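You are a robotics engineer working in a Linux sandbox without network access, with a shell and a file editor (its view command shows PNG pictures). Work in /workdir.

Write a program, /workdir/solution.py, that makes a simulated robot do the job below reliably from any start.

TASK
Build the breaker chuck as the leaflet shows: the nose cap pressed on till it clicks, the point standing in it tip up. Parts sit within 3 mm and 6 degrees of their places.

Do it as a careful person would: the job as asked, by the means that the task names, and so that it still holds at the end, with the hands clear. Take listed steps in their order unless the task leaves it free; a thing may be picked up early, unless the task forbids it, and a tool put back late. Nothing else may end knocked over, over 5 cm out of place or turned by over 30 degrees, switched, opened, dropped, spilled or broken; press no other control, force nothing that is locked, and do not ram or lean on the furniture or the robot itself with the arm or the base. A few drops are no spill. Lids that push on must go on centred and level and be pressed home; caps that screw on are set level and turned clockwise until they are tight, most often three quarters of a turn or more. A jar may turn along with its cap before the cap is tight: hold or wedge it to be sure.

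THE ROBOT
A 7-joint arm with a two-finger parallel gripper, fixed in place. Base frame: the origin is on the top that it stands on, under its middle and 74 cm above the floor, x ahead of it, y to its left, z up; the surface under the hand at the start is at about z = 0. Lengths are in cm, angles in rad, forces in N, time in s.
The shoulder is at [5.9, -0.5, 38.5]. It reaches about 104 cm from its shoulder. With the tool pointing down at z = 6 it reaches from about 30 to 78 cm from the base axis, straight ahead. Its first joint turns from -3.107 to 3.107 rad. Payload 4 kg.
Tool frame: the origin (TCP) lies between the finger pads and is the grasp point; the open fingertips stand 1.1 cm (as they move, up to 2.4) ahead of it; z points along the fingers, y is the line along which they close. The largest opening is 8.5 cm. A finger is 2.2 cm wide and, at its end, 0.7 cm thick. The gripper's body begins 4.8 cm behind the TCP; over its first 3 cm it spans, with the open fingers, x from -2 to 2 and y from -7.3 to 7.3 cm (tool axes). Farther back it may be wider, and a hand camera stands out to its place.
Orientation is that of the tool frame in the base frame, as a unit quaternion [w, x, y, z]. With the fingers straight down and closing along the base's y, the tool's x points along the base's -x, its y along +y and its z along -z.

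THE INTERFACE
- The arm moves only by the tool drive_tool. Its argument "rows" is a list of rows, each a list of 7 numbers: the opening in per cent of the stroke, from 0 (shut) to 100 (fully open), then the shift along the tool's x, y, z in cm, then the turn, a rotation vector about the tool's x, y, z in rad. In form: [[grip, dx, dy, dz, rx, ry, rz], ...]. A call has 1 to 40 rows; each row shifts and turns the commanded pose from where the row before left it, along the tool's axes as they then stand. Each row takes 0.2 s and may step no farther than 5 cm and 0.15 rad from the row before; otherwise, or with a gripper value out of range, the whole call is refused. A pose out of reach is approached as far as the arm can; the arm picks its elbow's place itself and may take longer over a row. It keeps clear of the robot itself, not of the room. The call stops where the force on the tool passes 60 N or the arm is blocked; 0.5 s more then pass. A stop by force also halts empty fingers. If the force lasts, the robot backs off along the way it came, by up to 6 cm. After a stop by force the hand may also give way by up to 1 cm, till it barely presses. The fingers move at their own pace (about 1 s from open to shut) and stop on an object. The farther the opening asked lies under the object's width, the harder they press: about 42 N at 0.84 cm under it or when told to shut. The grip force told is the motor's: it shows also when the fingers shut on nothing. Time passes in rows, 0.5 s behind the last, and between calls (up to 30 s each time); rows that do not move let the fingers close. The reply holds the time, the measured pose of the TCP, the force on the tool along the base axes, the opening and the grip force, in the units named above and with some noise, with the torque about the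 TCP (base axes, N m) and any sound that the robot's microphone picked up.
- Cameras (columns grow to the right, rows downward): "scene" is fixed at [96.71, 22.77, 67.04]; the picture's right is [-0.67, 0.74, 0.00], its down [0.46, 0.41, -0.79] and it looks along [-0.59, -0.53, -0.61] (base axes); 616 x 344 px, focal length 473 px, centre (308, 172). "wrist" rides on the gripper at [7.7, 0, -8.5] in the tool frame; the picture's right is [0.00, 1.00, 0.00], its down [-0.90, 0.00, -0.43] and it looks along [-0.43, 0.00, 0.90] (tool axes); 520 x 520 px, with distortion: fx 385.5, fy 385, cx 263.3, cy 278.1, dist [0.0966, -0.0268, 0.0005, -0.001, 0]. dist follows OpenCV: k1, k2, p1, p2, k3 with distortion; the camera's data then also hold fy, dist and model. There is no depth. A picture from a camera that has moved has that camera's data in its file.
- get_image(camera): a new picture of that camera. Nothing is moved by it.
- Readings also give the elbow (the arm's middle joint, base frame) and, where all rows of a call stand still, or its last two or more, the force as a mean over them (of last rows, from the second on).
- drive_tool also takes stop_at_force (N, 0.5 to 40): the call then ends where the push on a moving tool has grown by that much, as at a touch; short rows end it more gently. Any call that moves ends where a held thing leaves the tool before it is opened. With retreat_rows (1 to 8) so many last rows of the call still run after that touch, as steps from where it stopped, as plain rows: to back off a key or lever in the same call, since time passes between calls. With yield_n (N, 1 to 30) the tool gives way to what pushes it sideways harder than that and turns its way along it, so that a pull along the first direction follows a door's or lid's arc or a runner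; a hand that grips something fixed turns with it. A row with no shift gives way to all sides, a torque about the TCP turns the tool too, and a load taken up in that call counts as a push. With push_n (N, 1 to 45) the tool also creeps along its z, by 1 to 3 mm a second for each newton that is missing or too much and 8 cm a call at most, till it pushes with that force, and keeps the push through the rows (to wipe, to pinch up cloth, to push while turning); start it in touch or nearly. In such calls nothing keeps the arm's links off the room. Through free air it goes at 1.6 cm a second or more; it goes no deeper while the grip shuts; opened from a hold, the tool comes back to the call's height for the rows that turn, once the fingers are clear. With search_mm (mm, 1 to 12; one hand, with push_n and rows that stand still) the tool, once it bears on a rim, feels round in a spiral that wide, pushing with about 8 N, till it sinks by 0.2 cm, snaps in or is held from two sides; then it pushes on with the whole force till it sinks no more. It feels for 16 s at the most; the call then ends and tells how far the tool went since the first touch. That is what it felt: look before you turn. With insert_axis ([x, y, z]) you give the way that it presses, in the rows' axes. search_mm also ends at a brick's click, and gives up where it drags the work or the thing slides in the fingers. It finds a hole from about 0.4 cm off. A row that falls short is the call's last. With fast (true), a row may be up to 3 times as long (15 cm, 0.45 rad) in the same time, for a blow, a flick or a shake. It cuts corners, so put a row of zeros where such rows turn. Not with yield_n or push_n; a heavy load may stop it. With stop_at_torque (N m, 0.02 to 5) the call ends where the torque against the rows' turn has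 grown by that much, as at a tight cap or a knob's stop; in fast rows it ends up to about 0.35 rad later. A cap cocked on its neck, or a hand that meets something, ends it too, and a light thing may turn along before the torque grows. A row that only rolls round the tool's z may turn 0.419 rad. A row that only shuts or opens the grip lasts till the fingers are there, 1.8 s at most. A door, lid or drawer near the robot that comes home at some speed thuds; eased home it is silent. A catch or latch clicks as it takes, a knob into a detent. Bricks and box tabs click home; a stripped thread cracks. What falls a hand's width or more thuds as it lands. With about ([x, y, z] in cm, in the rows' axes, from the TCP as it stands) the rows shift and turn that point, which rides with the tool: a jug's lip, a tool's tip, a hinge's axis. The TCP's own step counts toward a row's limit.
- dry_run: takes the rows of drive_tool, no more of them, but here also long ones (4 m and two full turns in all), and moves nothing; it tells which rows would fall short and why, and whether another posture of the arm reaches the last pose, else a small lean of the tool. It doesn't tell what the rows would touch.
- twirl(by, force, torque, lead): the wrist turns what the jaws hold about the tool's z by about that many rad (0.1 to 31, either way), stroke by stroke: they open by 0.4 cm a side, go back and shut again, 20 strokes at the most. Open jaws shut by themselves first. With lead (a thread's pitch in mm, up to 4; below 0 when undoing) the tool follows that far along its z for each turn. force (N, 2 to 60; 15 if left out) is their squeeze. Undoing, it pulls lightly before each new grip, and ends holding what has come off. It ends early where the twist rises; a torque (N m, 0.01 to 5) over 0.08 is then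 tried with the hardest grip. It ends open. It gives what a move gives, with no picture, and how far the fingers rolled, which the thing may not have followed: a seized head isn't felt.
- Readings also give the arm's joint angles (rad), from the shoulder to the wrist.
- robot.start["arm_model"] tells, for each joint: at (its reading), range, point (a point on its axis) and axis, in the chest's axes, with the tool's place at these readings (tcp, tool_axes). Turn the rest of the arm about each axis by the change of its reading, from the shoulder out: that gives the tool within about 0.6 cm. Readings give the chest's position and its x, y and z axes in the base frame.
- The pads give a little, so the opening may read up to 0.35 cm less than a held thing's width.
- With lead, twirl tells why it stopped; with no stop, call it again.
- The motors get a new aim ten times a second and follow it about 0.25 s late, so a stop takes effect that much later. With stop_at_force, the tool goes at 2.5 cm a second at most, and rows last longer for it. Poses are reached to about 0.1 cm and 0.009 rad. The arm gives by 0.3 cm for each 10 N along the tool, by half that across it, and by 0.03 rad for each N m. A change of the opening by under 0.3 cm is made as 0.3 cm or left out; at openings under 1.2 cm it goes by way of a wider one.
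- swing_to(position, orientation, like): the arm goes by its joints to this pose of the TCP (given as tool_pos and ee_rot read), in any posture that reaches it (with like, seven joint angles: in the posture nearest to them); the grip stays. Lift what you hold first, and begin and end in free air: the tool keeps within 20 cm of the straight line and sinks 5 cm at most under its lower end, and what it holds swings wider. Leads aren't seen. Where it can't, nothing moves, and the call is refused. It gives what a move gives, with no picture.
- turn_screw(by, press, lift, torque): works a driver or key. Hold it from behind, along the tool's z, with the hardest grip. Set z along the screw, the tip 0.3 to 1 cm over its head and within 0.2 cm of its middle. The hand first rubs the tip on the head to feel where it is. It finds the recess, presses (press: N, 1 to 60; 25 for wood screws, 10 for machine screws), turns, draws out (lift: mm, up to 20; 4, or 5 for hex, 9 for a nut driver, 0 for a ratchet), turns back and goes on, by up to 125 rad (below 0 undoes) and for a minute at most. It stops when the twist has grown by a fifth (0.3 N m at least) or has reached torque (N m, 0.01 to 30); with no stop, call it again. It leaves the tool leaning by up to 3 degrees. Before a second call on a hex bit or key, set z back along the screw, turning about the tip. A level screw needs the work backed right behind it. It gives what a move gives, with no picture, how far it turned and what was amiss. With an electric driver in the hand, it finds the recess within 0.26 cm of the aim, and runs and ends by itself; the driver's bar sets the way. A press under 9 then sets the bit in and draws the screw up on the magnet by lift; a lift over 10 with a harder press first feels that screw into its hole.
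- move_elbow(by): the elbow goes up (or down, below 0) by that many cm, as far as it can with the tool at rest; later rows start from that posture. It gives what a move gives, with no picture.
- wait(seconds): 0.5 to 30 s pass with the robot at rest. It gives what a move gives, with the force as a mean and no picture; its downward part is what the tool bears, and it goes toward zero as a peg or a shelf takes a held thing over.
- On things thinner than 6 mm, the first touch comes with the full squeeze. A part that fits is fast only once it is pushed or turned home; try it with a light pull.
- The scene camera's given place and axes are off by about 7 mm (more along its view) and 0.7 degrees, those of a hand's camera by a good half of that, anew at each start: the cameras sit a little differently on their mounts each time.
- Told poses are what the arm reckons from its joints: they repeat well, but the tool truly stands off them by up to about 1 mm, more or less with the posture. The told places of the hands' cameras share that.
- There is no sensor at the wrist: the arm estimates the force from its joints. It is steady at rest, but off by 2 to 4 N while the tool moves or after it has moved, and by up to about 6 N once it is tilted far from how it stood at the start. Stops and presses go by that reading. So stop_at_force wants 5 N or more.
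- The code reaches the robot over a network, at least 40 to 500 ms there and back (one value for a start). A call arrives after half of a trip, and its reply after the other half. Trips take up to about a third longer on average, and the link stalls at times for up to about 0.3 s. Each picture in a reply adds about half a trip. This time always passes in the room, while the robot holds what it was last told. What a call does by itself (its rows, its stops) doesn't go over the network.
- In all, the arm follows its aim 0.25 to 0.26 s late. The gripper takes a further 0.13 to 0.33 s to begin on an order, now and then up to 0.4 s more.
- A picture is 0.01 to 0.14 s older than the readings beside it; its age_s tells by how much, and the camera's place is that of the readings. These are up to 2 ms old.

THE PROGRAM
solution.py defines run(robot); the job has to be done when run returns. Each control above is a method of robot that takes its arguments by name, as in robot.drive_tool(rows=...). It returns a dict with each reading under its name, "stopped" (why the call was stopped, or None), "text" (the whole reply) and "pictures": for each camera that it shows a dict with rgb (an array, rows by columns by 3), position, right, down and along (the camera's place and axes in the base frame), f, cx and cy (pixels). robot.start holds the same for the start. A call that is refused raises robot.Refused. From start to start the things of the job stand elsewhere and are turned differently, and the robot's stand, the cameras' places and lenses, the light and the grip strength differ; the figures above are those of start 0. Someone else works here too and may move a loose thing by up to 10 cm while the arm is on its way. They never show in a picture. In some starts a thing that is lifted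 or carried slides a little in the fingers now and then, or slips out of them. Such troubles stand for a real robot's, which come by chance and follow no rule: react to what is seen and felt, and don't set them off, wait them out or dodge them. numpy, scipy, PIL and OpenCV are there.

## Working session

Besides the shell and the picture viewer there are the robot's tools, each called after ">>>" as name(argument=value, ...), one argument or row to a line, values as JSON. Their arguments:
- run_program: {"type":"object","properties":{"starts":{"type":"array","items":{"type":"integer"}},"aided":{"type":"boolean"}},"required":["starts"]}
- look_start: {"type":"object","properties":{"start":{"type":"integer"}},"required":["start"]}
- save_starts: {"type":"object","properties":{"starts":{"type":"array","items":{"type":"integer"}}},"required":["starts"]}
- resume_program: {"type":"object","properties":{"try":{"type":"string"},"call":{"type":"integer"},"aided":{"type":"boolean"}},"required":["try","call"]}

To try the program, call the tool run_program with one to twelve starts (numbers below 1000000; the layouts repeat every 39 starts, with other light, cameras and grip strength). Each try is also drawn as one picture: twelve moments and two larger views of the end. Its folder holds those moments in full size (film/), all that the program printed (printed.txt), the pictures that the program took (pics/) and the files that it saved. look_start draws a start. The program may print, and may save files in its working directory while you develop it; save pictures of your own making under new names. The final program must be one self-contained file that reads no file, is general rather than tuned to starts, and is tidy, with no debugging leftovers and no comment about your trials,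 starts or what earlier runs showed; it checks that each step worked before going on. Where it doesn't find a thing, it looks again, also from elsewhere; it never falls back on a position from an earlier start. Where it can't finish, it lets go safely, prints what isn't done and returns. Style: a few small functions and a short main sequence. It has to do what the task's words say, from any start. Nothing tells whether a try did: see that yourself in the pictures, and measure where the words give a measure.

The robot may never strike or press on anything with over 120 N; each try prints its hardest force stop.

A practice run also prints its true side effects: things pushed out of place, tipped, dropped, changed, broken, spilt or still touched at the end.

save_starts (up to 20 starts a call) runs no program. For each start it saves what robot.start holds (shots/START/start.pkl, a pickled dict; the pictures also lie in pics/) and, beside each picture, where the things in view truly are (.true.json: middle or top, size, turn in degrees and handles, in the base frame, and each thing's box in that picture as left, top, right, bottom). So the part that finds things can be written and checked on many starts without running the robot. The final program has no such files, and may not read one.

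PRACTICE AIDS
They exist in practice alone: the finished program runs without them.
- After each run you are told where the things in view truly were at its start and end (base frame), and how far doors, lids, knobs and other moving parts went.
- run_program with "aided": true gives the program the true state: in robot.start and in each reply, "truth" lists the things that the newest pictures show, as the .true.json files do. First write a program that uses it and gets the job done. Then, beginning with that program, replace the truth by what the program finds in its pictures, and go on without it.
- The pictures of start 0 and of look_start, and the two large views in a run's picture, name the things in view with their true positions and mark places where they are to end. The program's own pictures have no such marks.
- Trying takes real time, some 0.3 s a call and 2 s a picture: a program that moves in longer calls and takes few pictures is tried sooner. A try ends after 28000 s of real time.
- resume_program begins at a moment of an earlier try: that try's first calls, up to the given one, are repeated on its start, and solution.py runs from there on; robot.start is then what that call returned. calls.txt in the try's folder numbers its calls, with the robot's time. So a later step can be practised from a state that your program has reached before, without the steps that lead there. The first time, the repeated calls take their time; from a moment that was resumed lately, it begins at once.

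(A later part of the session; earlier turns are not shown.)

```bash
cd /workdir && ls && wc -l src/* && cat src/10_head.py src/20_shape.py src/25_things.py
```

```text
dev
pics
runs
shots
solution.py
src
start0
view
   71 src/10_head.py
  105 src/20_shape.py
   92 src/25_things.py
  114 src/30_view.py
  115 src/35_find.py
  111 src/40_hand.py
   97 src/50_arm.py
  124 src/60_survey.py
  261 src/70_job.py
 1090 total
"""Builds the breaker chuck: rollers, locking ring, spring, buffer ring, sleeve, nose cap, point.

Lengths are in cm. A pose is a 4x4 matrix; a part's origin is the middle of its foot, z up its axis.
"""
from contextlib import suppress
from copy import copy
from dataclasses import dataclass, field, replace
from functools import cached_property
from itertools import product

import cv2
import numpy as np
from scipy.optimize import least_squares
from scipy.spatial import ConvexHull
from scipy.spatial.transform import Rotation


# ---------------------------------------------------------------- geometry

X, Y, Z = np.eye(3)
DEG = np.pi / 180


def unit(v):
    return v / (np.linalg.norm(v, axis=-1, keepdims=True) + 1e-12)


def wrap(angle):
    return (angle + np.pi) % (2 * np.pi) - np.pi


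def pose(place=(0, 0, 0), turn=(0, 0, 0)):
    """The pose with this origin and this rotation vector or matrix."""
    T = np.eye(4)
    turn = np.array(turn, float)
    T[:3, :3], T[:3, 3] = turn if turn.ndim == 2 else cv2.Rodrigues(turn)[0], place
    return T


def inv(T):
    return pose(-T[:3, 3] @ T[:3, :3], T[:3, :3].T)


def apply(T, points):
    return np.asarray(points, float) @ T[:3, :3].T + T[:3, 3]


def shifted(T, by):
    return pose(T[:3, 3] + by, T[:3, :3])


def turn_between(A, B):
    """The rotation vector from A to B, in A's axes."""
    return Rotation.from_matrix(A[:3, :3].T @ B[:3, :3]).as_rotvec()


def heading(v):
    return np.arctan2(v[1], v[0])


def level(angle):
    return np.array([np.cos(angle), np.sin(angle), 0])


def apart(A, B):
    return np.linalg.norm(A[:3, 3] - B[:3, 3])


def lean(T):
    """The angle between a pose's z axis and the vertical."""
    return np.arccos(np.clip(T[2, 2], -1, 1))


# ---------------------------------------------------------------- shapes

def circle(r, z, x=0.0, y=0.0):
    """Edge samples (place, direction) of a level circle."""
    a = np.linspace(0, 2 * np.pi, int(12 + 12 * r), endpoint=False)
    return np.c_[x + r * np.cos(a), y + r * np.sin(a), z + 0 * a, -np.sin(a), np.cos(a), 0 * a]


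def segment(a, b):
    a, b = np.array(a, float), np.array(b, float)
    n = int(3 + 1.6 * np.linalg.norm(b - a))
    return np.c_[np.linspace(a, b, n + 2)[1:-1], np.tile(unit(b - a), (n, 1))]


def polygon(*corners):
    return np.vstack([segment(corners[i - 1], c) for i, c in enumerate(corners)])


def rectangle(x, y, z):
    return polygon((x, y, z), (-x, y, z), (-x, -y, z), (x, -y, z))


def painted(colour, samples, count=12):
    """Swatches (place, colour) along these edge samples."""
    picks = np.linspace(0, len(samples), count, endpoint=False).astype(int)
    return np.c_[samples[picks, :3], np.tile(colour, (count, 1))]


def outside(*gaps):
    """Signed distance from a solid, given the gaps to its sides."""
    gaps = np.array(gaps)
    return np.linalg.norm(np.maximum(gaps, 0), axis=0) + np.minimum(gaps.max(0), 0)


@dataclass
class Drum:
    """An upright cylinder, maybe with a bore."""
    r: float
    z0: float
    z1: float
    bore: float = -9.0
    x: float = 0.0
    y: float = 0.0

    def distance(self, P):
        r = np.hypot(P[..., 0] - self.x, P[..., 1] - self.y)
        return outside(np.maximum(r - self.r, self.bore - r), self.z0 - P[..., 2], P[..., 2] - self.z1)

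    def corners(self):
        return np.vstack([circle(self.r, z, self.x, self.y)[:, :3] for z in (self.z0, self.z1)])

    def flanks(self, eye):
        """The two lines that bound it as seen from the eye."""
        way = eye - [self.x, self.y, eye[2]]
        spread = np.arccos(min(1, self.r / np.linalg.norm(way)))
        feet = [[self.x, self.y, 0] + self.r * level(heading(way) + s * spread) for s in (1, -1)]
        return np.vstack([segment(f + self.z0 * Z, f + self.z1 * Z) for f in feet])


class Hull:
    """The convex solid with these corners."""

    def __init__(self, points):
        self.points = np.array(list(points), float)
        self.sides = np.unique(ConvexHull(self.points).equations.round(6), axis=0)

    def distance(self, P):
        return outside(*np.moveaxis(P @ self.sides[:, :3].T + self.sides[:, 3], -1, 0))

    def corners(self):
        return self.points


def block(x, y, z):
    return Hull(product((-x, x), (-y, y), (0, z)))


@dataclass(eq=False)
class Shape:
    """Solids, their sharp edges, round walls whose outline shows, and swatches of colour."""
    name: str
    solids: list
    edges: list = field(default_factory=list)
    walls: list = field(default_factory=list)
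    swatches: list = field(default_factory=list)
    yaw_span: float = 0.0       # half the turn about the vertical after which it looks the same

    @cached_property
    def size(self):
        return np.linalg.norm(np.ptp(np.vstack([s.corners() for s in self.solids]), axis=0)) / 2

    def distance(self, P):
        return np.min([s.distance(P) for s in self.solids], axis=0)

    def hides(self, eye, P):
        steps = np.r_[0.12:1:0.12, 1:14:0.3][:, None, None]
        return (self.distance(P + steps * unit(eye - P)) < -0.03).any(0)

    def outline(self, eye):
        """The edge samples that show from the eye."""
        lines = [w.flanks(eye) for w in self.walls if np.hypot(eye[0] - w.x, eye[1] - w.y) > w.r + 2]
        samples = np.vstack(self.edges + lines)
        return samples[~self.hides(eye, samples[:, :3])]


# ---------------------------------------------------------------- the things

# Colours are log(red/green), log(blue/green) and log(brightness), all relative to the bench.
BENCH, PAPER, STEEL = (0, 0, 0), (0.17, -0.17, 0.6), (0.17, -0.13, 0.2)
GREEN, TEAL, RED = (-0.03, -0.19, -0.2), (-0.3, -0.11, -0.3), (0.95, -0.2, -0.2)
ORANGE, GREY, BLACK = (0.4, -0.47, 0), (0.09, -0.07, -0.45), (0.12, -0.1, -0.62)

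TUBE_TOP, POCKET_X = 11.0, 2.0

SPINDLE = Shape(
    "spindle", [block(5.44, 5.44, 1.05), block(3.8, 3.8, 2.2), Drum(2.9, 0, 3.6), Drum(1.3, 0, TUBE_TOP)],
    [rectangle(5.44, 5.44, 1.05), rectangle(3.8, 3.8, 2.2), circle(2.9, 3.6), circle(0.96, TUBE_TOP)]
    + [circle(0.655, 3.6, s * POCKET_X) for s in (1, -1)]
    + [circle(0.51, 2.48, x, y) for x, y in product((3.05, -3.05), repeat=2)]
    + [circle(0.33, 1.1, c, c) for c in (4.75, -4.75)],
    [Drum(1.29, 4.6, 9.6)],
    [painted(GREEN, rectangle(4.8, 4.8, 1.05), 16), painted(STEEL, circle(2.9, 3), 8)], np.pi / 2)

RACK = Shape("rack", [block(6.72, 2.18, 3.02)], [rectangle(6.72, 2.18, 3.02), rectangle(6.72, 2.18, 0)], [],
             [painted(ORANGE, rectangle(5.8, 1.4, 3.02), 16)], np.pi / 2)


def leaflet_frame(inset):
    corners = [(s * (21.1 - inset), 15.2 + t * (15.2 - inset)) for s, t in ((1, 1), (-1, 1), (-1, -1), (1, -1))]
    return polygon(*((x, -9.6 + 0.49 * up, 0.2 + 0.872 * up) for x, up in corners))


LEAFLET = Shape(
    "leaflet", [Hull((x, y, z) for x in (-21.1, 21.1) for y, z in ((-9.7, 0), (5.3, 26.7), (9.7, 0)))],
    [leaflet_frame(0)], [],
    [painted(PAPER, leaflet_frame(2), 24), painted(BENCH, segment((-21, -13, 0), (21, -13, 0)), 8)], np.pi)

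STAND = Shape("robot's stand", [Hull(product((-10, 12), (-13.5, 21.5), (0, 10))), Drum(9, 0, 10),
                                Drum(5.5, 0, 42, x=6), Drum(3.5, 0, 120, x=-5.5, y=17.5)])
UNSEEN = Shape("room not yet seen", [block(200, 200, 27)])


@dataclass
class Grip:
    """A way to hold an upright part."""
    width: float                # between the finger pads
    low: float                  # how far over its foot the fingertips end
    tilts: tuple = (12, 0, 24, 36, 44, 52, 60, -12, -24, -36)      # of the tool in degrees, the best first
    squeeze: float = 1.0        # how far under the width the fingers are told to shut
    spare: float = 2.0          # how far over the width they open
    offset: float = 0.0         # of the TCP from the part's axis, along the line of closing


@dataclass(eq=False, kw_only=True)
class Part(Shape):
    width: float
    height: float
    grips: list                 # the first puts it in; the last carries it from afar
    seat: float                 # height of its foot when it is in place
    drop: float = 0.0           # how far over that it is let go
    entry: float = TUBE_TOP     # height of the rim that its foot has to pass
    in_rack: tuple = ()         # the place of its foot in the rack


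def ring_part(name, colour, width, height, rims, **handling):
    """A ring; its rims (radius, height) begin with the outer and the inner one of its top face."""
    r, top, bore = width / 2, rims[0][0], min(rim[0] for rim in rims)
    solids = [Drum(r - 0.05, 0.1, height - 0.3, bore + 0.05), Drum(top, 0.1, height - 0.03, bore + 0.12)]
    swatches = [painted(colour, circle((top + rims[1][0]) / 2, height), 10), painted(BENCH, circle(r + 1.5, 0), 4)]
    return Part(name, solids, [circle(*rim) for rim in rims], [Drum(r - 0.02, 0.2, height - 0.4)], swatches,
                width=width, height=height, **handling)


ROLLERS = [Part(name, [Drum(0.6, 0.15, 2.65), Drum(0.47, 0, 2.8)],
                [circle(0.45, 2.8), circle(0.6, 2.65), circle(0.6, 0.15)], [Drum(0.6, 0.2, 2.6)],
                [painted(STEEL, segment((0, 0, 0), (0, 0, 2.8)), 5)], width=1.2, height=2.8,
                grips=[Grip(1.2, 1.25, (-15, -12, -20, -25, -30, -35))], seat=2.4, entry=3.6, in_rack=(x, 0, 2))
           for name, x in (("first locking roller", 4.36), ("second locking roller", 0.21))]
RING = ring_part("locking ring", GREY, 5.97, 2.1, [(2.94, 2.07), (1.35, 2.07), (2.95, 0.07)],
                 grips=[Grip(5.97, 1.1)], seat=3.6)
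SPRING = ring_part("coil spring", STEEL, 3.6, 2.4, [(1.79, 2.4), (1.43, 2.4), (1.75, 0.11)],
                   grips=[Grip(3.6, 0.5)], seat=5.7)
BUFFER = ring_part("buffer ring", RED, 4.0, 1.1, [(1.87, 1.1), (1.42, 1.11), (2.0, 0.11), (1.33, 0.08)],
                   grips=[Grip(1.1, 0.5, (0,), spare=1.0, offset=1.45), Grip(4.0, 0.15, squeeze=0.8)],
                   seat=8.1, drop=2.45)
SLEEVE = ring_part("grip sleeve", TEAL, 5.35, 4.0, [(2.37, 4.0), (1.36, 3.92), (2.65, 3.69), (2.63, 0.03)],
                   grips=[Grip(5.35, 1.8)], seat=5.7)
CAP = ring_part("nose cap", BLACK, 3.8, 1.7, [(1.59, 1.7), (1.04, 1.72), (1.9, 0.08)],
                grips=[Grip(3.8, 0.3, squeeze=0.27)], seat=9.8, drop=0.2)
POINT = Part("point", [Drum(0.9, 0.1, 12.2), Drum(0.45, 12, 16)], [circle(0.9, 6.4), circle(0.88, 0.1)],
             [Drum(0.9, 3.2, 11.4)],
             [painted(BLACK, segment((0, 0, 7), (0, 0, 14)), 6), painted(STEEL, segment((0, 0, 1), (0, 0, 6)), 4)],
             width=1.8, height=16.0, grips=[Grip(1.8, 9.3)], seat=6.0, entry=11.5, in_rack=(-4.35, 0, 0.4))

STEPS = [*ROLLERS, RING, SPRING, BUFFER, SLEEVE, CAP, POINT]
```

```bash
cd /workdir && cat src/30_view.py src/35_find.py src/40_hand.py
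```

```text
# ---------------------------------------------------------------- pictures

def sample(image, uv, mode=cv2.INTER_LINEAR):
    """The image's values at pixels uv; zero off the picture."""
    flat = np.clip(uv, -9, 9999).astype(np.float32).reshape(-1, 2)
    grid = np.resize(flat, (len(flat) // 1000 + 1, 1000, 2))
    values = cv2.remap(image, grid, None, mode).reshape(-1, *image.shape[2:])
    return values[:len(flat)].reshape(uv.shape[:-1] + image.shape[2:])


def edge_directions(tone):
    """Per pixel: the doubled angle of its edge as a vector, of length 1 where the edge is clear."""
    gx, gy = (cv2.Sobel(tone, cv2.CV_32F, *d, scale=1 / 8) for d in ((1, 0), (0, 1)))
    xx, yy, xy = (gx * gx).sum(2), (gy * gy).sum(2), (gx * gy).sum(2)
    return np.dstack([xx - yy, 2 * xy]) / (xx + yy + 0.025 ** 2)[..., None]


def bench_relative(rgb):
    """The picture's colours relative to that of the bench, which is the bluest large area."""
    r, g, b = np.moveaxis(np.log(cv2.GaussianBlur(rgb, (0, 0), 0.7) + 6), -1, 0)
    colour = np.dstack([r - g, b - g, (r + g + b) / 3])
    blueness = 2 * b - r - g - (colour[..., 2] < np.percentile(colour[..., 2], 20))
    return colour - np.median(colour[blueness >= np.percentile(blueness, 75)], axis=0)


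class View:
    """A picture with its camera's pose and lens. `blind` marks the pixels to ignore."""

    def __init__(self, picture):
        axes = np.array([picture[k] for k in ("right", "down", "along")]).T
        self.camera = pose(picture["position"], Rotation.from_matrix(axes).as_matrix())
        self.focal = np.array([picture["f"], picture.get("fy", picture["f"])])
        self.centre = np.array([picture["cx"], picture["cy"]])
        self.dist = np.array(picture.get("dist", np.zeros(5)), float)
        self.rgb = picture["rgb"].astype(np.float32)
        self.tone = cv2.GaussianBlur(np.sqrt(self.rgb / np.median(self.rgb) + 0.04), (0, 0), 0.7)
        self.colour = bench_relative(self.rgb)
        self.grain = edge_directions(self.tone)
        self.blind = np.zeros(self.rgb.shape[:2], np.uint8)

    @property
    def eye(self):
        return self.camera[:3, 3]

    def pixel_size(self, place):
        return np.linalg.norm(place - self.eye) / self.focal[0]

    def project(self, P):
        Q = (P - self.eye) @ self.camera[:3, :3]
        depth = np.maximum(Q[..., 2], 1e-3)
        x, y = Q[..., 0] / depth, Q[..., 1] / depth
        k1, k2, p1, p2, k3 = self.dist
        r = np.minimum(x * x + y * y, 2)
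        bent = [x * k + 2 * p1 * x * y + p2 * (r + 2 * x * x), y * k + p1 * (r + 2 * y * y) + 2 * p2 * x * y]
        return np.stack(bent, -1) * self.focal + self.centre

    def shows(self, uv):
        return sample(1 - self.blind, uv, cv2.INTER_NEAREST) > 0

    def without(self, things, rim=1):
        """A copy that is blind where these (shape, pose) things are."""
        view = copy(self)
        view.blind = np.zeros_like(self.blind)
        for shape, T in things:
            for solid in shape.solids:
                P = apply(T, solid.corners())
                P = P[(P - self.eye) @ self.camera[:3, 2] > 0.5]
                if len(P):
                    uv = np.clip(self.project(P), -3000, 3000).round().astype(np.int32)
                    cv2.fillConvexPoly(view.blind, cv2.convexHull(uv), 1)
        view.blind = cv2.dilate(view.blind, np.ones((2 * rim + 1,) * 2)) | self.blind
        return view

    def trace(self, samples):
        """Pixels and picture normals of edge samples."""
        uv = self.project(samples[..., :3])
        along = unit(self.project(samples[..., :3] + 0.01 * samples[..., 3:]) - uv)
        return uv, along[..., ::-1] * [1, -1]

    def mean_shown(self, values, uv):
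        shown = self.shows(uv)
        return (values * shown).sum(-1) / np.maximum(shown.sum(-1), 0.5 * shown.shape[-1])

    def support(self, samples, blur=0.0):
        """How well picture edges follow the samples (last axis but one): 1 at best, 0 by chance."""
        uv, n = self.trace(samples)
        grain = sample(cv2.GaussianBlur(self.grain, (0, 0), blur) if blur else self.grain, uv)
        nx, ny = n[..., 0], n[..., 1]
        return self.mean_shown(grain[..., 0] * (nx * nx - ny * ny) + grain[..., 1] * 2 * nx * ny, uv)

    def likeness(self, places, colours):
        """How well the picture has these colours at these places (last axis but one), from 0 to 1."""
        uv = self.project(places)
        leeway = np.c_[0.07 + 0.25 * np.abs(colours[:, :2]), np.full(len(colours), 0.4)]
        misfit = (((sample(self.colour, uv) - colours) / leeway) ** 2).sum(-1)
        return self.mean_shown(np.exp(-0.5 * misfit), uv)

    def nearest_edges(self, samples, reach):
        """For each sample: the edge pixel found within reach, the normal, and a weight."""
        uv, n = self.trace(samples)
        steps = np.arange(-reach - 1.5, reach + 1.6, 0.5)
        across, along = uv[:, None] + steps[:, None] * n[:, None], n[:, None, ::-1] * [1, -1]
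        profile = np.mean([sample(self.tone, across + k * along) for k in (-1.5, 0, 1.5)], axis=0)
        slope = np.linalg.norm(profile[:, 2:] - profile[:, :-2], axis=2)
        before, here, after, steps = slope[:, :-2], slope[:, 1:-1], slope[:, 2:], steps[2:-2]
        peaks = here * (here >= before) * (here >= after) * np.exp(-0.5 * (steps / reach) ** 2)
        best = np.arange(len(uv)), peaks.argmax(1)
        bend = np.minimum(before[best] - 2 * here[best] + after[best], -1e-6)
        found = uv + (steps[best[1]] + 0.25 * (before[best] - after[best]) / bend)[:, None] * n
        weight = np.clip((peaks[best] - 0.012) / 0.04, 0, 1) * self.shows(uv + 3 * n) * self.shows(uv - 3 * n)
        return found, n, weight


# ---------------------------------------------------------------- finding things in pictures

def placed(samples, T):
    """Edge samples moved by a pose or by a stack of poses."""
    R = np.swapaxes(T[..., :3, :3], -1, -2)
    return np.concatenate([samples[:, :3] @ R + T[..., None, :3, 3], samples[:, 3:] @ R], axis=-1)


def poses(twists):
    """A stack of poses from rows of shift and rotation vector."""
    T = np.tile(np.eye(4), (len(twists), 1, 1))
    T[:, :3, :3], T[:, :3, 3] = Rotation.from_rotvec(twists[:, 3:]).as_matrix(), twists[:, :3]
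    return T


def grid(spans, steps):
    """All combinations of multiples of each step that cover each span either way."""
    axes = [s * np.arange(-round(span / s), round(span / s) + 1) for span, s in zip(spans, steps)]
    return np.stack(np.meshgrid(*axes, indexing="ij"), -1).reshape(-1, len(axes))


def seen(view, shape, T):
    """The shape's edge samples that face the camera when it has pose T, in its own frame."""
    return shape.outline(apply(inv(T), view.eye))


def edge_match(view, shape, T):
    return view.support(placed(seen(view, shape, T), T))


def merit(view, shape, T):
    """How well the picture shows the shape's edges and colours at this pose, from 0 to 1."""
    swatches = np.vstack(shape.swatches)
    colour = view.likeness(apply(T, swatches[:, :3]), swatches[:, 3:])
    return np.sqrt(max(edge_match(view, shape, T), 0) * colour)


def in_sight(view, shape, T):
    return view.shows(view.project(apply(T, seen(view, shape, T)[:, :3]))).mean() > 0.85


def settle(scenes, start, spread, reaches=(3, 2, 1.5)):
    """Fits parameters so that model edges lie on picture edges.

    scenes(x) lists (view, shape, pose) for parameters x; `spread` is how far they may be from `start`.
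    """
    x, spread = np.array(start, float), np.maximum(spread, 1e-5)
    for reach in reaches:
        marks = []
        for view, shape, T in scenes(x):
            samples = seen(view, shape, T)
            marks.append((samples[:, :3], *view.nearest_edges(placed(samples, T), reach)))

        def misses(y):
            return np.concatenate([((view.project(apply(T, P)) - found) * n).sum(1)
                                   for (view, _, T), (P, found, n, _) in zip(scenes(y), marks)])

        trust, first, step = np.concatenate([m[3] for m in marks]), misses(x), np.zeros(len(x))
        slopes = np.array([misses(x + d) - first for d in np.diag(spread * 1e-3)]).T / 1e-3
        for _ in range(6):
            weight = trust / (1 + ((first + slopes @ step) / (0.35 * reach)) ** 2) / 2
            step = -np.linalg.solve(slopes.T * weight @ slopes + np.eye(len(x)),
                                    slopes.T @ (weight * first) + (x - start) / spread)
        x = x + step * spread
    return x


def fit(view, shape, T, span, pivot=None):
    """The pose that puts the shape's edges on the picture's.

    It differs from T by about `span` at most: shifts along and turns about the axes of the pivot.
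    """
    pivot = T if pivot is None else pivot
    local = inv(pivot) @ T
    step = 2.5 * view.pixel_size(pivot[:3, 3])
    twists = grid(span, [step] * 3 + [step / shape.size] * 3)
    support = view.support(placed(seen(view, shape, T), pivot @ poses(twists) @ local), blur=1.2)
    best = twists[np.argmax(support - 0.02 * ((twists / np.maximum(span, 1e-5)) ** 2).sum(1))]

    def moved(x):
        return pivot @ pose(x[:3], x[3:]) @ local

    return moved(settle(lambda x: [(view, shape, moved(x))], best, span))


def find(view, shape, near, radius, rest=np.eye(4), tries=3):
    """The best pose on the bench within the radius, and its merit.

    `rest` is how the shape lies on the bench, but for a turn about the vertical.
    """
    yaw_span = shape.yaw_span if abs(rest[2, 2]) > 0.9 else np.pi
    step = max(shape.size / 9, 0.25)
    places = grid([radius] * 2, [step] * 2)
    places = np.c_[places[np.hypot(*places.T) < radius + step] + near[:2]] @ np.eye(2, 3)
    places = places[view.shows(view.project(places))]
    yaws = grid([yaw_span], [0.16])[:, 0]
    if not len(places):
        return None, 0.0
    swatches = np.vstack(shape.swatches)
    colour = np.array([view.likeness(places[:, None] + apply(pose(turn=a * Z) @ rest, swatches[:, :3]),
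                                     swatches[:, 3:]) for a in yaws])
    which, where = np.unravel_index(np.argsort(-colour, axis=None)[:1500], colour.shape)
    stack = poses(np.c_[places[where], np.outer(yaws[which], Z)])
    from_above = placed(shape.outline(apply(inv(rest), 500 * Z)), rest)
    blur = max(0.8, 0.4 * step / view.pixel_size(places[where[0]]))
    promise = colour[which, where] * (0.1 + np.maximum(view.support(placed(from_above, stack), blur), 0))
    found = []
    for _ in range(tries):
        pivot = stack[promise.argmax()]
        promise[np.linalg.norm(places[where] - pivot[:3, 3], axis=1) < 0.5 * shape.size] = -1
        T = fit(view, shape, pivot @ rest, [step, step, 0, 0, 0, min(yaw_span, 0.12)], pivot)
        found.append((T, merit(view, shape, T)))
    return max(found, key=lambda f: f[1])


# ---------------------------------------------------------------- the hand and the arm's geometry

STROKE = 8.5
CAMERA = pose([7.68, 0, -8.48], -0.4443 * Y) @ pose(turn=np.pi / 2 * Z)     # in the tool's frame


def fingertip(opening):
    """How far the fingertips stand ahead of the TCP."""
    return np.sqrt(5.75 ** 2 - (opening / 2 - 0.55) ** 2) - 3.3


def tool_turn(yaw, tilt):
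    """Fingers down with the camera towards `yaw`; a positive tilt leans the fingers that way."""
    return pose(turn=yaw * Z) @ pose(turn=np.pi * X) @ pose(turn=tilt * Y)


def finger_shape(opening):
    """The fingers as the wrist camera sees them."""
    y, z = opening / 2, fingertip(opening)
    pad = [(1.15, y, z), (1.15, y + 0.8, z), (1.15, y, z - 3.8), (1.15, y + 2.2, z - 3.8)]
    link = [(1.5, y, z - 3.8), (1.5, y + 3, z - 3.8), (2, y + 5, -6), (2, min(y, 1), -7)]
    return Shape("fingers", [Hull(np.array(p) * [sx, sy, 1] for p in piece for sx in (1, -1))
                             for piece in (pad, link) for sy in (1, -1)])


def hand_balls(opening):
    """Balls that fill the hand: centre, radius and the room wanted round each."""
    y, z = opening / 2, fingertip(opening)
    half = [(x, y + 0.35, z - back, 0.35, 1) for x in (-0.75, 0, 0.75) for back in (0.35, 1.1, 2)]
    half += [(x, y + 0.8, z - 3, 0.8, 1) for x in (-0.35, 0.35)]
    half += [(0, y + 1.5, z - 4.6, 1.5, 2), (0, 5.3, -6.8, 2, 3), (0, 2.6, -6.8, 2, 1), (6.5, 3, -16, 3, 3)]
    middle = [(0, 0, -6.8, 2, 0.5), (0, 0, -10, 4, 3), (8.3, 0, -9.8, 2.4, 3), (5, 0, -12.5, 2.8, 3),
              (-3.4, 0, -11, 2.8, 3)] + [(0, 0, back, 4.8, 3) for back in (-15, -20, -25, -31)]
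    return np.vstack([half, np.array(half) * [1, -1, 1, 1, 1], middle])


class Kinematics:
    """The arm's joints; all methods take stacks of postures or poses."""

    def __init__(self, start):
        model, chest = start["arm_model"], pose(start["chest position"], np.array(start["chest axes"]).T)
        self.at, self.limits = np.array(model["at"]), np.array(model["range"])
        self.points, self.axes = apply(chest, model["point"]), unit(np.array(model["axis"]) @ chest[:3, :3].T)
        turn = Rotation.from_matrix(np.array(model["tool_axes"]).T).as_matrix()
        self.tool = chest @ pose(model["tcp"], turn)
        self.foot = self.points[0] * [1, 1, 0]
        self.upper, self.fore, self.hand = (np.linalg.norm(b - a) for a, b in (
            self.points[[1, 3]], self.points[[3, 5]], (self.points[5], self.tool[:3, 3])))

    def forward(self, q):
        """The tool poses, and a point on and the axis of each joint."""
        T, points, axes = np.tile(np.eye(4), (len(q), 1, 1)), [], []
        for point, axis, angles in zip(self.points, self.axes, (q - self.at).T):
            points.append(T[:, :3, :3] @ point + T[:, :3, 3])
            axes.append(T[:, :3, :3] @ axis)
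            T = T @ pose(point) @ poses(np.outer(angles, np.r_[0, 0, 0, axis])) @ pose(-point)
        return T @ self.tool, np.stack(points, 1), np.stack(axes, 1)

    def solve(self, T):
        """Elbow-up postures for these tool poses; NaN where one is out of reach."""
        wrist = T[:, :3, 3] - self.hand * T[:, :3, 2]
        way = wrist - self.foot - self.points[1, 2] * Z
        q, free = np.zeros((len(T), 7)), [0, 1, 3]
        bend = ((way ** 2).sum(1) - self.upper ** 2 - self.fore ** 2) / (2 * self.upper * self.fore)
        q[:, 0], q[:, 3] = heading(way.T), np.arccos(np.clip(bend, -0.9, 0.99))
        q[:, 1] = np.arccos(unit(way)[:, 2]) - q[:, 3] * self.fore / (self.upper + self.fore)
        for _ in range(4):
            _, points, axes = self.forward(q)
            J = np.cross(axes[:, free], points[:, 5:6] - points[:, free])
            miss = (wrist - points[:, 5])[..., None]
            q[:, free] += np.linalg.solve(J @ J.swapaxes(1, 2) + np.eye(3), J @ miss)[..., 0].clip(-0.3, 0.3)
        straight, points, _ = self.forward(q)
        M = T[:, :3, :3].swapaxes(1, 2) @ straight[:, :3, :3]
        side = np.where(M[:, 2, 0] > 0.25 * np.abs(M[:, 2, 1]), -1, 1)
        q[:, 4] = np.arctan2(side * M[:, 2, 1], -side * M[:, 2, 0])
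        q[:, 5] = side * np.arccos(M[:, 2, 2].clip(-1, 1))
        q[:, 6] = np.arctan2(side * M[:, 1, 2], side * M[:, 0, 2])
        q[np.linalg.norm(wrist - points[:, 5], axis=1) > 0.2] = np.nan
        return q

    def strain(self, q):
        """A cost for postures near a joint's limit, a stretched elbow or a straight wrist."""
        room = np.minimum(q - self.limits[:, 0], self.limits[:, 1] - q)
        room[:, 3] = np.minimum(room[:, 3], q[:, 3] - 0.12)
        cost = 3 * (np.maximum(1 - room / 0.45, 0) ** 2).sum(1) + np.maximum(1 - np.abs(q[:, 5]) / 0.3, 0)
        return np.where((room > 0.07).all(1), cost + 0.1 * np.abs(q[:, 4]) + 0.1 * np.abs(q[:, 6]), np.inf)

    def crowding(self, q, balls, obstacles):
        """A cost for how near the hand's balls and the forearm come to the (shape, pose) obstacles."""
        T, points, _ = self.forward(np.nan_to_num(q))
        forearm = np.linspace(points[:, 3], points[:, 5], 5, endpoint=False).swapaxes(0, 1)
        centres = np.concatenate([placed(balls[:, [0, 1, 2] * 2], T)[..., :3], forearm], axis=1)
        radius, wanted = np.vstack([balls[:, 3:], [(5, 4)] * 5]).T
        gaps = [np.where(wanted > 1, centres[..., 2] - 1, 10 * centres[..., 2] - 3) - radius]
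        gaps += [shape.distance(apply(inv(P), centres)) - radius for shape, P in obstacles]
        least = (np.array(gaps) / wanted).min(-1)
        return np.where(least.min(0) > 0, 4 * (np.maximum(1 - least, 0) ** 2).sum(0), np.inf)

    def cost(self, T, rises, balls, obstacles):
        """The cost of each tool pose, together with the poses that lie these heights above it."""
        costs = []
        for rise in rises:
            q = self.solve(pose(rise * Z) @ T)
            cost = self.strain(q)
            able = np.isfinite(cost)
            if able.any():
                cost[able] += self.crowding(q[able], balls, obstacles)
            costs.append(cost)
        return np.max(costs, axis=0)
```

```bash
cd /workdir && cat src/50_arm.py src/60_survey.py
```

```text
# ---------------------------------------------------------------- moving the arm

class Setback(Exception):
    """A step did not work."""


class Arm:
    """The robot's controls, with the commanded pose (`aim`) and the measured one (`tool`) kept track of."""

    def __init__(self, robot):
        self.robot, self.model = robot, Kinematics(robot.start)
        self.mount, self.opening, self.sounds, self.offsets = CAMERA, STROKE, [], []
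        self.read(robot.start)

    def read(self, reply, aim=None):
        w, x, y, z = reply["ee_rot"]
        self.tool = pose(reply["tool_pos"], Rotation.from_quat([x, y, z, w]).as_matrix())
        self.joints, self.width = np.array(reply["joint angles"]), reply["grip_width"]
        self.force = np.array(reply.get("mean force", reply["ft_force"]))
        self.sounds += [str(reply["heard"])] if reply.get("heard") else []
        self.aim = self.tool if aim is None or apart(aim, self.tool) > 1.5 else aim
        self.reply = reply  # DEV

    def row(self, shift=(0, 0, 0), turn=(0, 0, 0)):
        return [float(v) for v in (100 * min(self.opening / STROKE, 1), *shift, *turn)]

    def grip(self, opening):
        self.opening = max(opening, 0)
        self.read(self.robot.drive_tool(rows=[self.row()] * 2), self.aim)

    def move(self, goal, step=4.0, force=None):
        """Goes straight to the goal, `step` in each row. False if a touch or a block stopped it."""
        start, way, turn = self.aim, goal[:3, 3] - self.aim[:3, 3], turn_between(self.aim, goal)
        n = int(min(40, 1 + max(np.linalg.norm(way) / step, np.linalg.norm(turn) / 0.08)))
        rows = [self.row(way / n @ (start @ pose(turn=turn * i / n))[:3, :3], turn / n) for i in range(n)]
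        reply = self.robot.drive_tool(rows=rows, **({"stop_at_force": force} if force else {}))
        done = 1.0
        if reply["stopped"]:
            done = (np.array(reply["tool_pos"]) - start[:3, 3]) @ way / (way @ way + 1e-9)
        self.read(reply, shifted(start @ pose(turn=done * turn), done * way))
        return not reply["stopped"]

    def rise(self, by, step=4.0):
        self.move(shifted(self.aim, by * Z), step)

    def swing(self, posture, goal):
        x, y, z, w = Rotation.from_matrix(goal[:3, :3]).as_quat().tolist()
        try:
            reply = self.robot.swing_to(position=goal[:3, 3].tolist(), orientation=[w, x, y, z],
                                        like=posture.tolist())
        except self.robot.Refused as refusal:
            note("refused", refusal)  # DEV
            raise Setback("the arm can't swing there") from refusal
        self.read(reply, goal)
        note("swing", self.joints - posture, reply["stopped"], level=2)  # DEV
        if reply["stopped"]:
            raise Setback("the arm was stopped on its way")

    def travel(self, goal, where, load=np.zeros((0, 5))):
        """Goes to the goal by the joints, lifting the arm at the shoulder as far as the things call for."""
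        end, balls = self.model.solve(goal[None])[0], np.vstack([hand_balls(self.width), load])
        lift, routes = np.array([0, -1, 0, 0, 0, 0.5 * (abs(end[5]) < 1.4), 0]), []
        for a, b in product((0, 0.15, 0.3, 0.5, 0.8), repeat=2):
            stops = np.array([self.joints, self.joints + a * lift, end + b * lift, end])
            stops = stops.clip(*self.model.limits.T)
            path = np.vstack([np.linspace(p, q, n + 1)[1:] for p, q, n in zip(stops, stops[1:], (6, 30, 6))])
            costs = self.model.crowding(path, balls, obstacles(where))
            routes.append((costs.max() + costs.mean() + 1.5 * (a + b), stops))
        cost, stops = min(routes, key=lambda route: route[0])
        if not np.isfinite(cost):
            raise Setback("there is no free way")
        postures = [q for a, b in zip(stops, stops[1:])
                    for q in np.linspace(a, b, 1 + int(np.ceil(np.abs(b - a).max() / 1.3)))[1:]]
        note("travel", goal[:3, 3], "cost", cost, "lifts", stops[0, 1] - stops[1, 1], stops[3, 1] - stops[2, 1], len(postures), "q", end)  # DEV
        for q in postures[:-1]:
            self.swing(q, self.model.forward(q[None])[0][0])
        self.swing(end, goal)

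    def look(self):
        """A wrist picture. The camera's told pose, less its steady offset, is the finest reading of the tool's."""
        view = View(self.robot.get_image(camera="wrist")["pictures"]["wrist"])
        told = view.camera @ inv(CAMERA)
        self.offsets.append(self.tool[:3, 3] - told[:3, 3])
        self.tool = shifted(told, np.median(self.offsets, axis=0))
        view.camera = self.tool @ self.mount
        return view.without([(finger_shape(self.width), self.tool)])

    def overlook(self):
        return View(self.robot.get_image(camera="scene")["pictures"]["scene"])


def obstacles(where, *but):
    """The (shape, pose) pairs that the arm has to keep clear of."""
    things = [(thing, T) for thing, T in where.items() if thing not in but]
    return things + [(STAND, np.eye(4))] + [(UNSEEN, np.eye(4))] * (LEAFLET not in where)


# ---------------------------------------------------------------- looking round

YAWS = np.arange(-180, 180, 15) * DEG
SURE = 0.56


def look_at(arm, where, place, distance, yaw=None, tilt=25 * DEG):
    """A wrist picture of the place from about this distance, with the tool about so turned."""
    options = np.array(list(product(YAWS, np.arange(-15, 70, 10) * DEG, (1, 1.2))))
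    tools = np.array([pose(place) @ tool_turn(a, t) @ pose(-apply(CAMERA, k * distance * Z))
                      for a, t, k in options])
    cost = arm.model.cost(tools, [0], hand_balls(STROKE), obstacles(where))
    wanted = heading(place - arm.model.foot) if yaw is None else yaw
    cost += wrap(options[:, 0] - wanted) ** 2 + 3 * (options[:, 1] - tilt) ** 2 + 3 * (options[:, 2] - 1)
    if not np.isfinite(cost.min()):
        raise Setback("there is no place to look from")
    if arm.opening < STROKE:
        arm.grip(STROKE)
    arm.travel(tools[cost.argmin()], where)
    return arm.look()


def spot(view, where, things):
    """Brings what is known of these things up to date with the picture."""
    for thing in things:
        clear = view.without([(other, T) for other, T in where.items() if other is not thing])
        if thing in where:
            if not in_sight(clear, thing, where[thing]):
                continue
            T, quality = find(clear, thing, where.pop(thing)[:3, 3], 3, tries=2)
        else:
            quality = 0
        if quality < SURE and (thing is SPINDLE or SPINDLE in where):
            near, radius = (np.array([40, 10]), 70) if thing is SPINDLE else (where[SPINDLE][:3, 3], 58)
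            T, quality = find(clear, thing, near, radius)
        note("spot", thing.name, quality, T[:3, 3] if quality else None, level=1)  # DEV
        if quality > (0.42 if thing is SPINDLE else SURE):
            where[thing] = T


def outlooks(arm, where):
    """Pictures of the whole bench: from the scene camera, then from the hand at one place after another."""
    yield arm.overlook()
    if SPINDLE in where:
        middle = where[SPINDLE][:3, 3]
        places = [middle] + [middle + 30 * level(a) for a in np.arange(6) * np.pi / 3]
    else:
        places = [arm.model.foot + 55 * level(a * DEG) for a in (30, -20, 75, -65)]
    for place in places:
        with suppress(Setback):
            yield look_at(arm, where, place, 55)
    yield arm.overlook()


def search(arm, where, things):
    """Looks from place to place until all these things are found."""
    for view in outlooks(arm, where):
        spot(view, where, [thing for thing in things if thing not in where])
        if all(thing in where for thing in things):
            return
    raise Setback("not found: " + ", ".join(thing.name for thing in things if thing not in where))


def spindle_in(view, T, span):
    """The spindle's pose as this picture shows it, the pockets' direction included."""
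    fits = [fit(view, SPINDLE, T @ pose(turn=a * Z), span) for a in (0, np.pi / 2)]
    return max(fits, key=lambda F: edge_match(view, SPINDLE, F))


def calibrate(arm, where):
    """Measures the spindle from several sides, and with it how the camera sits on the hand."""
    outward, sightings = heading(where[SPINDLE][:3, 3] - arm.model.foot), []
    for turn, tilt, distance in ((0, 25, 28), (-100, 0, 25), (0, -15, 22), (100, 0, 25)):
        view = look_at(arm, where, where[SPINDLE][:3, 3] + 4 * Z, distance, outward + turn * DEG, tilt * DEG)
        T = spindle_in(view, where[SPINDLE], [1.4, 1.4, 0.4, 0.008, 0.008, 0.04])
        note("calib", T[:3, 3], heading(T[:3, 0]) / DEG, edge_match(view, SPINDLE, T))  # DEV
        if edge_match(view, SPINDLE, T) > 0.45:
            sightings.append((view, T, arm.tool))
    if len(sightings) < 3:
        raise Setback("the spindle can't be measured")
    marks = np.vstack([rectangle(4.5, 4.5, 1.5)[::6, :3], circle(1, TUBE_TOP)[::6, :3], circle(2, 3.6)[::6, :3]])
    first = sightings[0][1]
    flip = [pose(turn=np.pi / 2 * round(turn_between(T, first)[2] / (np.pi / 2)) * Z) for _, T, _ in sightings]
    pixels = [view.project(apply(T @ F, marks)) for (view, T, _), F in zip(sightings, flip)]

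    def misses(x):
        for view, _, tool in sightings:
            view.camera = tool @ CAMERA @ pose(x[:3], x[3:6])
        P = apply(pose([x[6], x[7], 0], x[8] * Z), marks)
        found = [view.project(P) - uv for (view, _, _), uv in zip(sightings, pixels)]
        return np.r_[np.ravel(found) / 2, x[:3] / 0.4, x[3:6] / 0.008]

    x = least_squares(misses, np.r_[np.zeros(6), first[:2, 3], heading(first[:3, 0])], x_scale="jac").x
    note("mount", x[:3], x[3:6] / DEG, "spindle", x[6:8], x[8] / DEG, "rms px", 2 * misses(x)[:-6].std())  # DEV
    arm.mount = CAMERA @ pose(x[:3], x[3:6])
    turns = [pose([x[6], x[7], 0], (x[8] + a) * Z) for a in (0, np.pi / 2)]
    where[SPINDLE] = max(turns, key=lambda T: sum(edge_match(view, SPINDLE, T) for view, _, _ in sightings))
    note("pockets", [sum(edge_match(view, SPINDLE, T) for view, _, _ in sightings) for T in turns])  # DEV


def stock_rack(view, where):
    """Finds which end of the rack holds the point, and notes the parts that stand in it."""
    ends = [where[RACK] @ pose(turn=a * Z) for a in (0, np.pi)]
    fits = [[fit(view, POINT, T @ pose(POINT.in_rack), [0.4, 0.4, 0, 0, 0, 0])] for T in ends]
    note("rack ends", [merit(view, POINT, f[0]) for f in fits])  # DEV
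    where[RACK] = ends[int(np.argmax([merit(view, POINT, f[0]) for f in fits]))]
    where.update({part: where[RACK] @ pose(part.in_rack) for part in STEPS if part.in_rack})


def survey(arm, where):
    """Finds everything on the bench and measures the spindle closely."""
    loose = [SLEEVE, BUFFER, RING, CAP, SPRING]
    spot(View(arm.robot.start["pictures"]["scene"]), where, [SPINDLE, RACK, LEAFLET, *loose])
    arm.rise(8)
    if SPINDLE not in where:
        search(arm, where, [SPINDLE])
    view = look_at(arm, where, where[SPINDLE][:3, 3], 55)
    spot(view, where, [SPINDLE, RACK, LEAFLET, *loose])
    if len(where) < 8:
        search(arm, where, [SPINDLE, RACK, LEAFLET, *loose])
    stock_rack(view, where)
    calibrate(arm, where)
```

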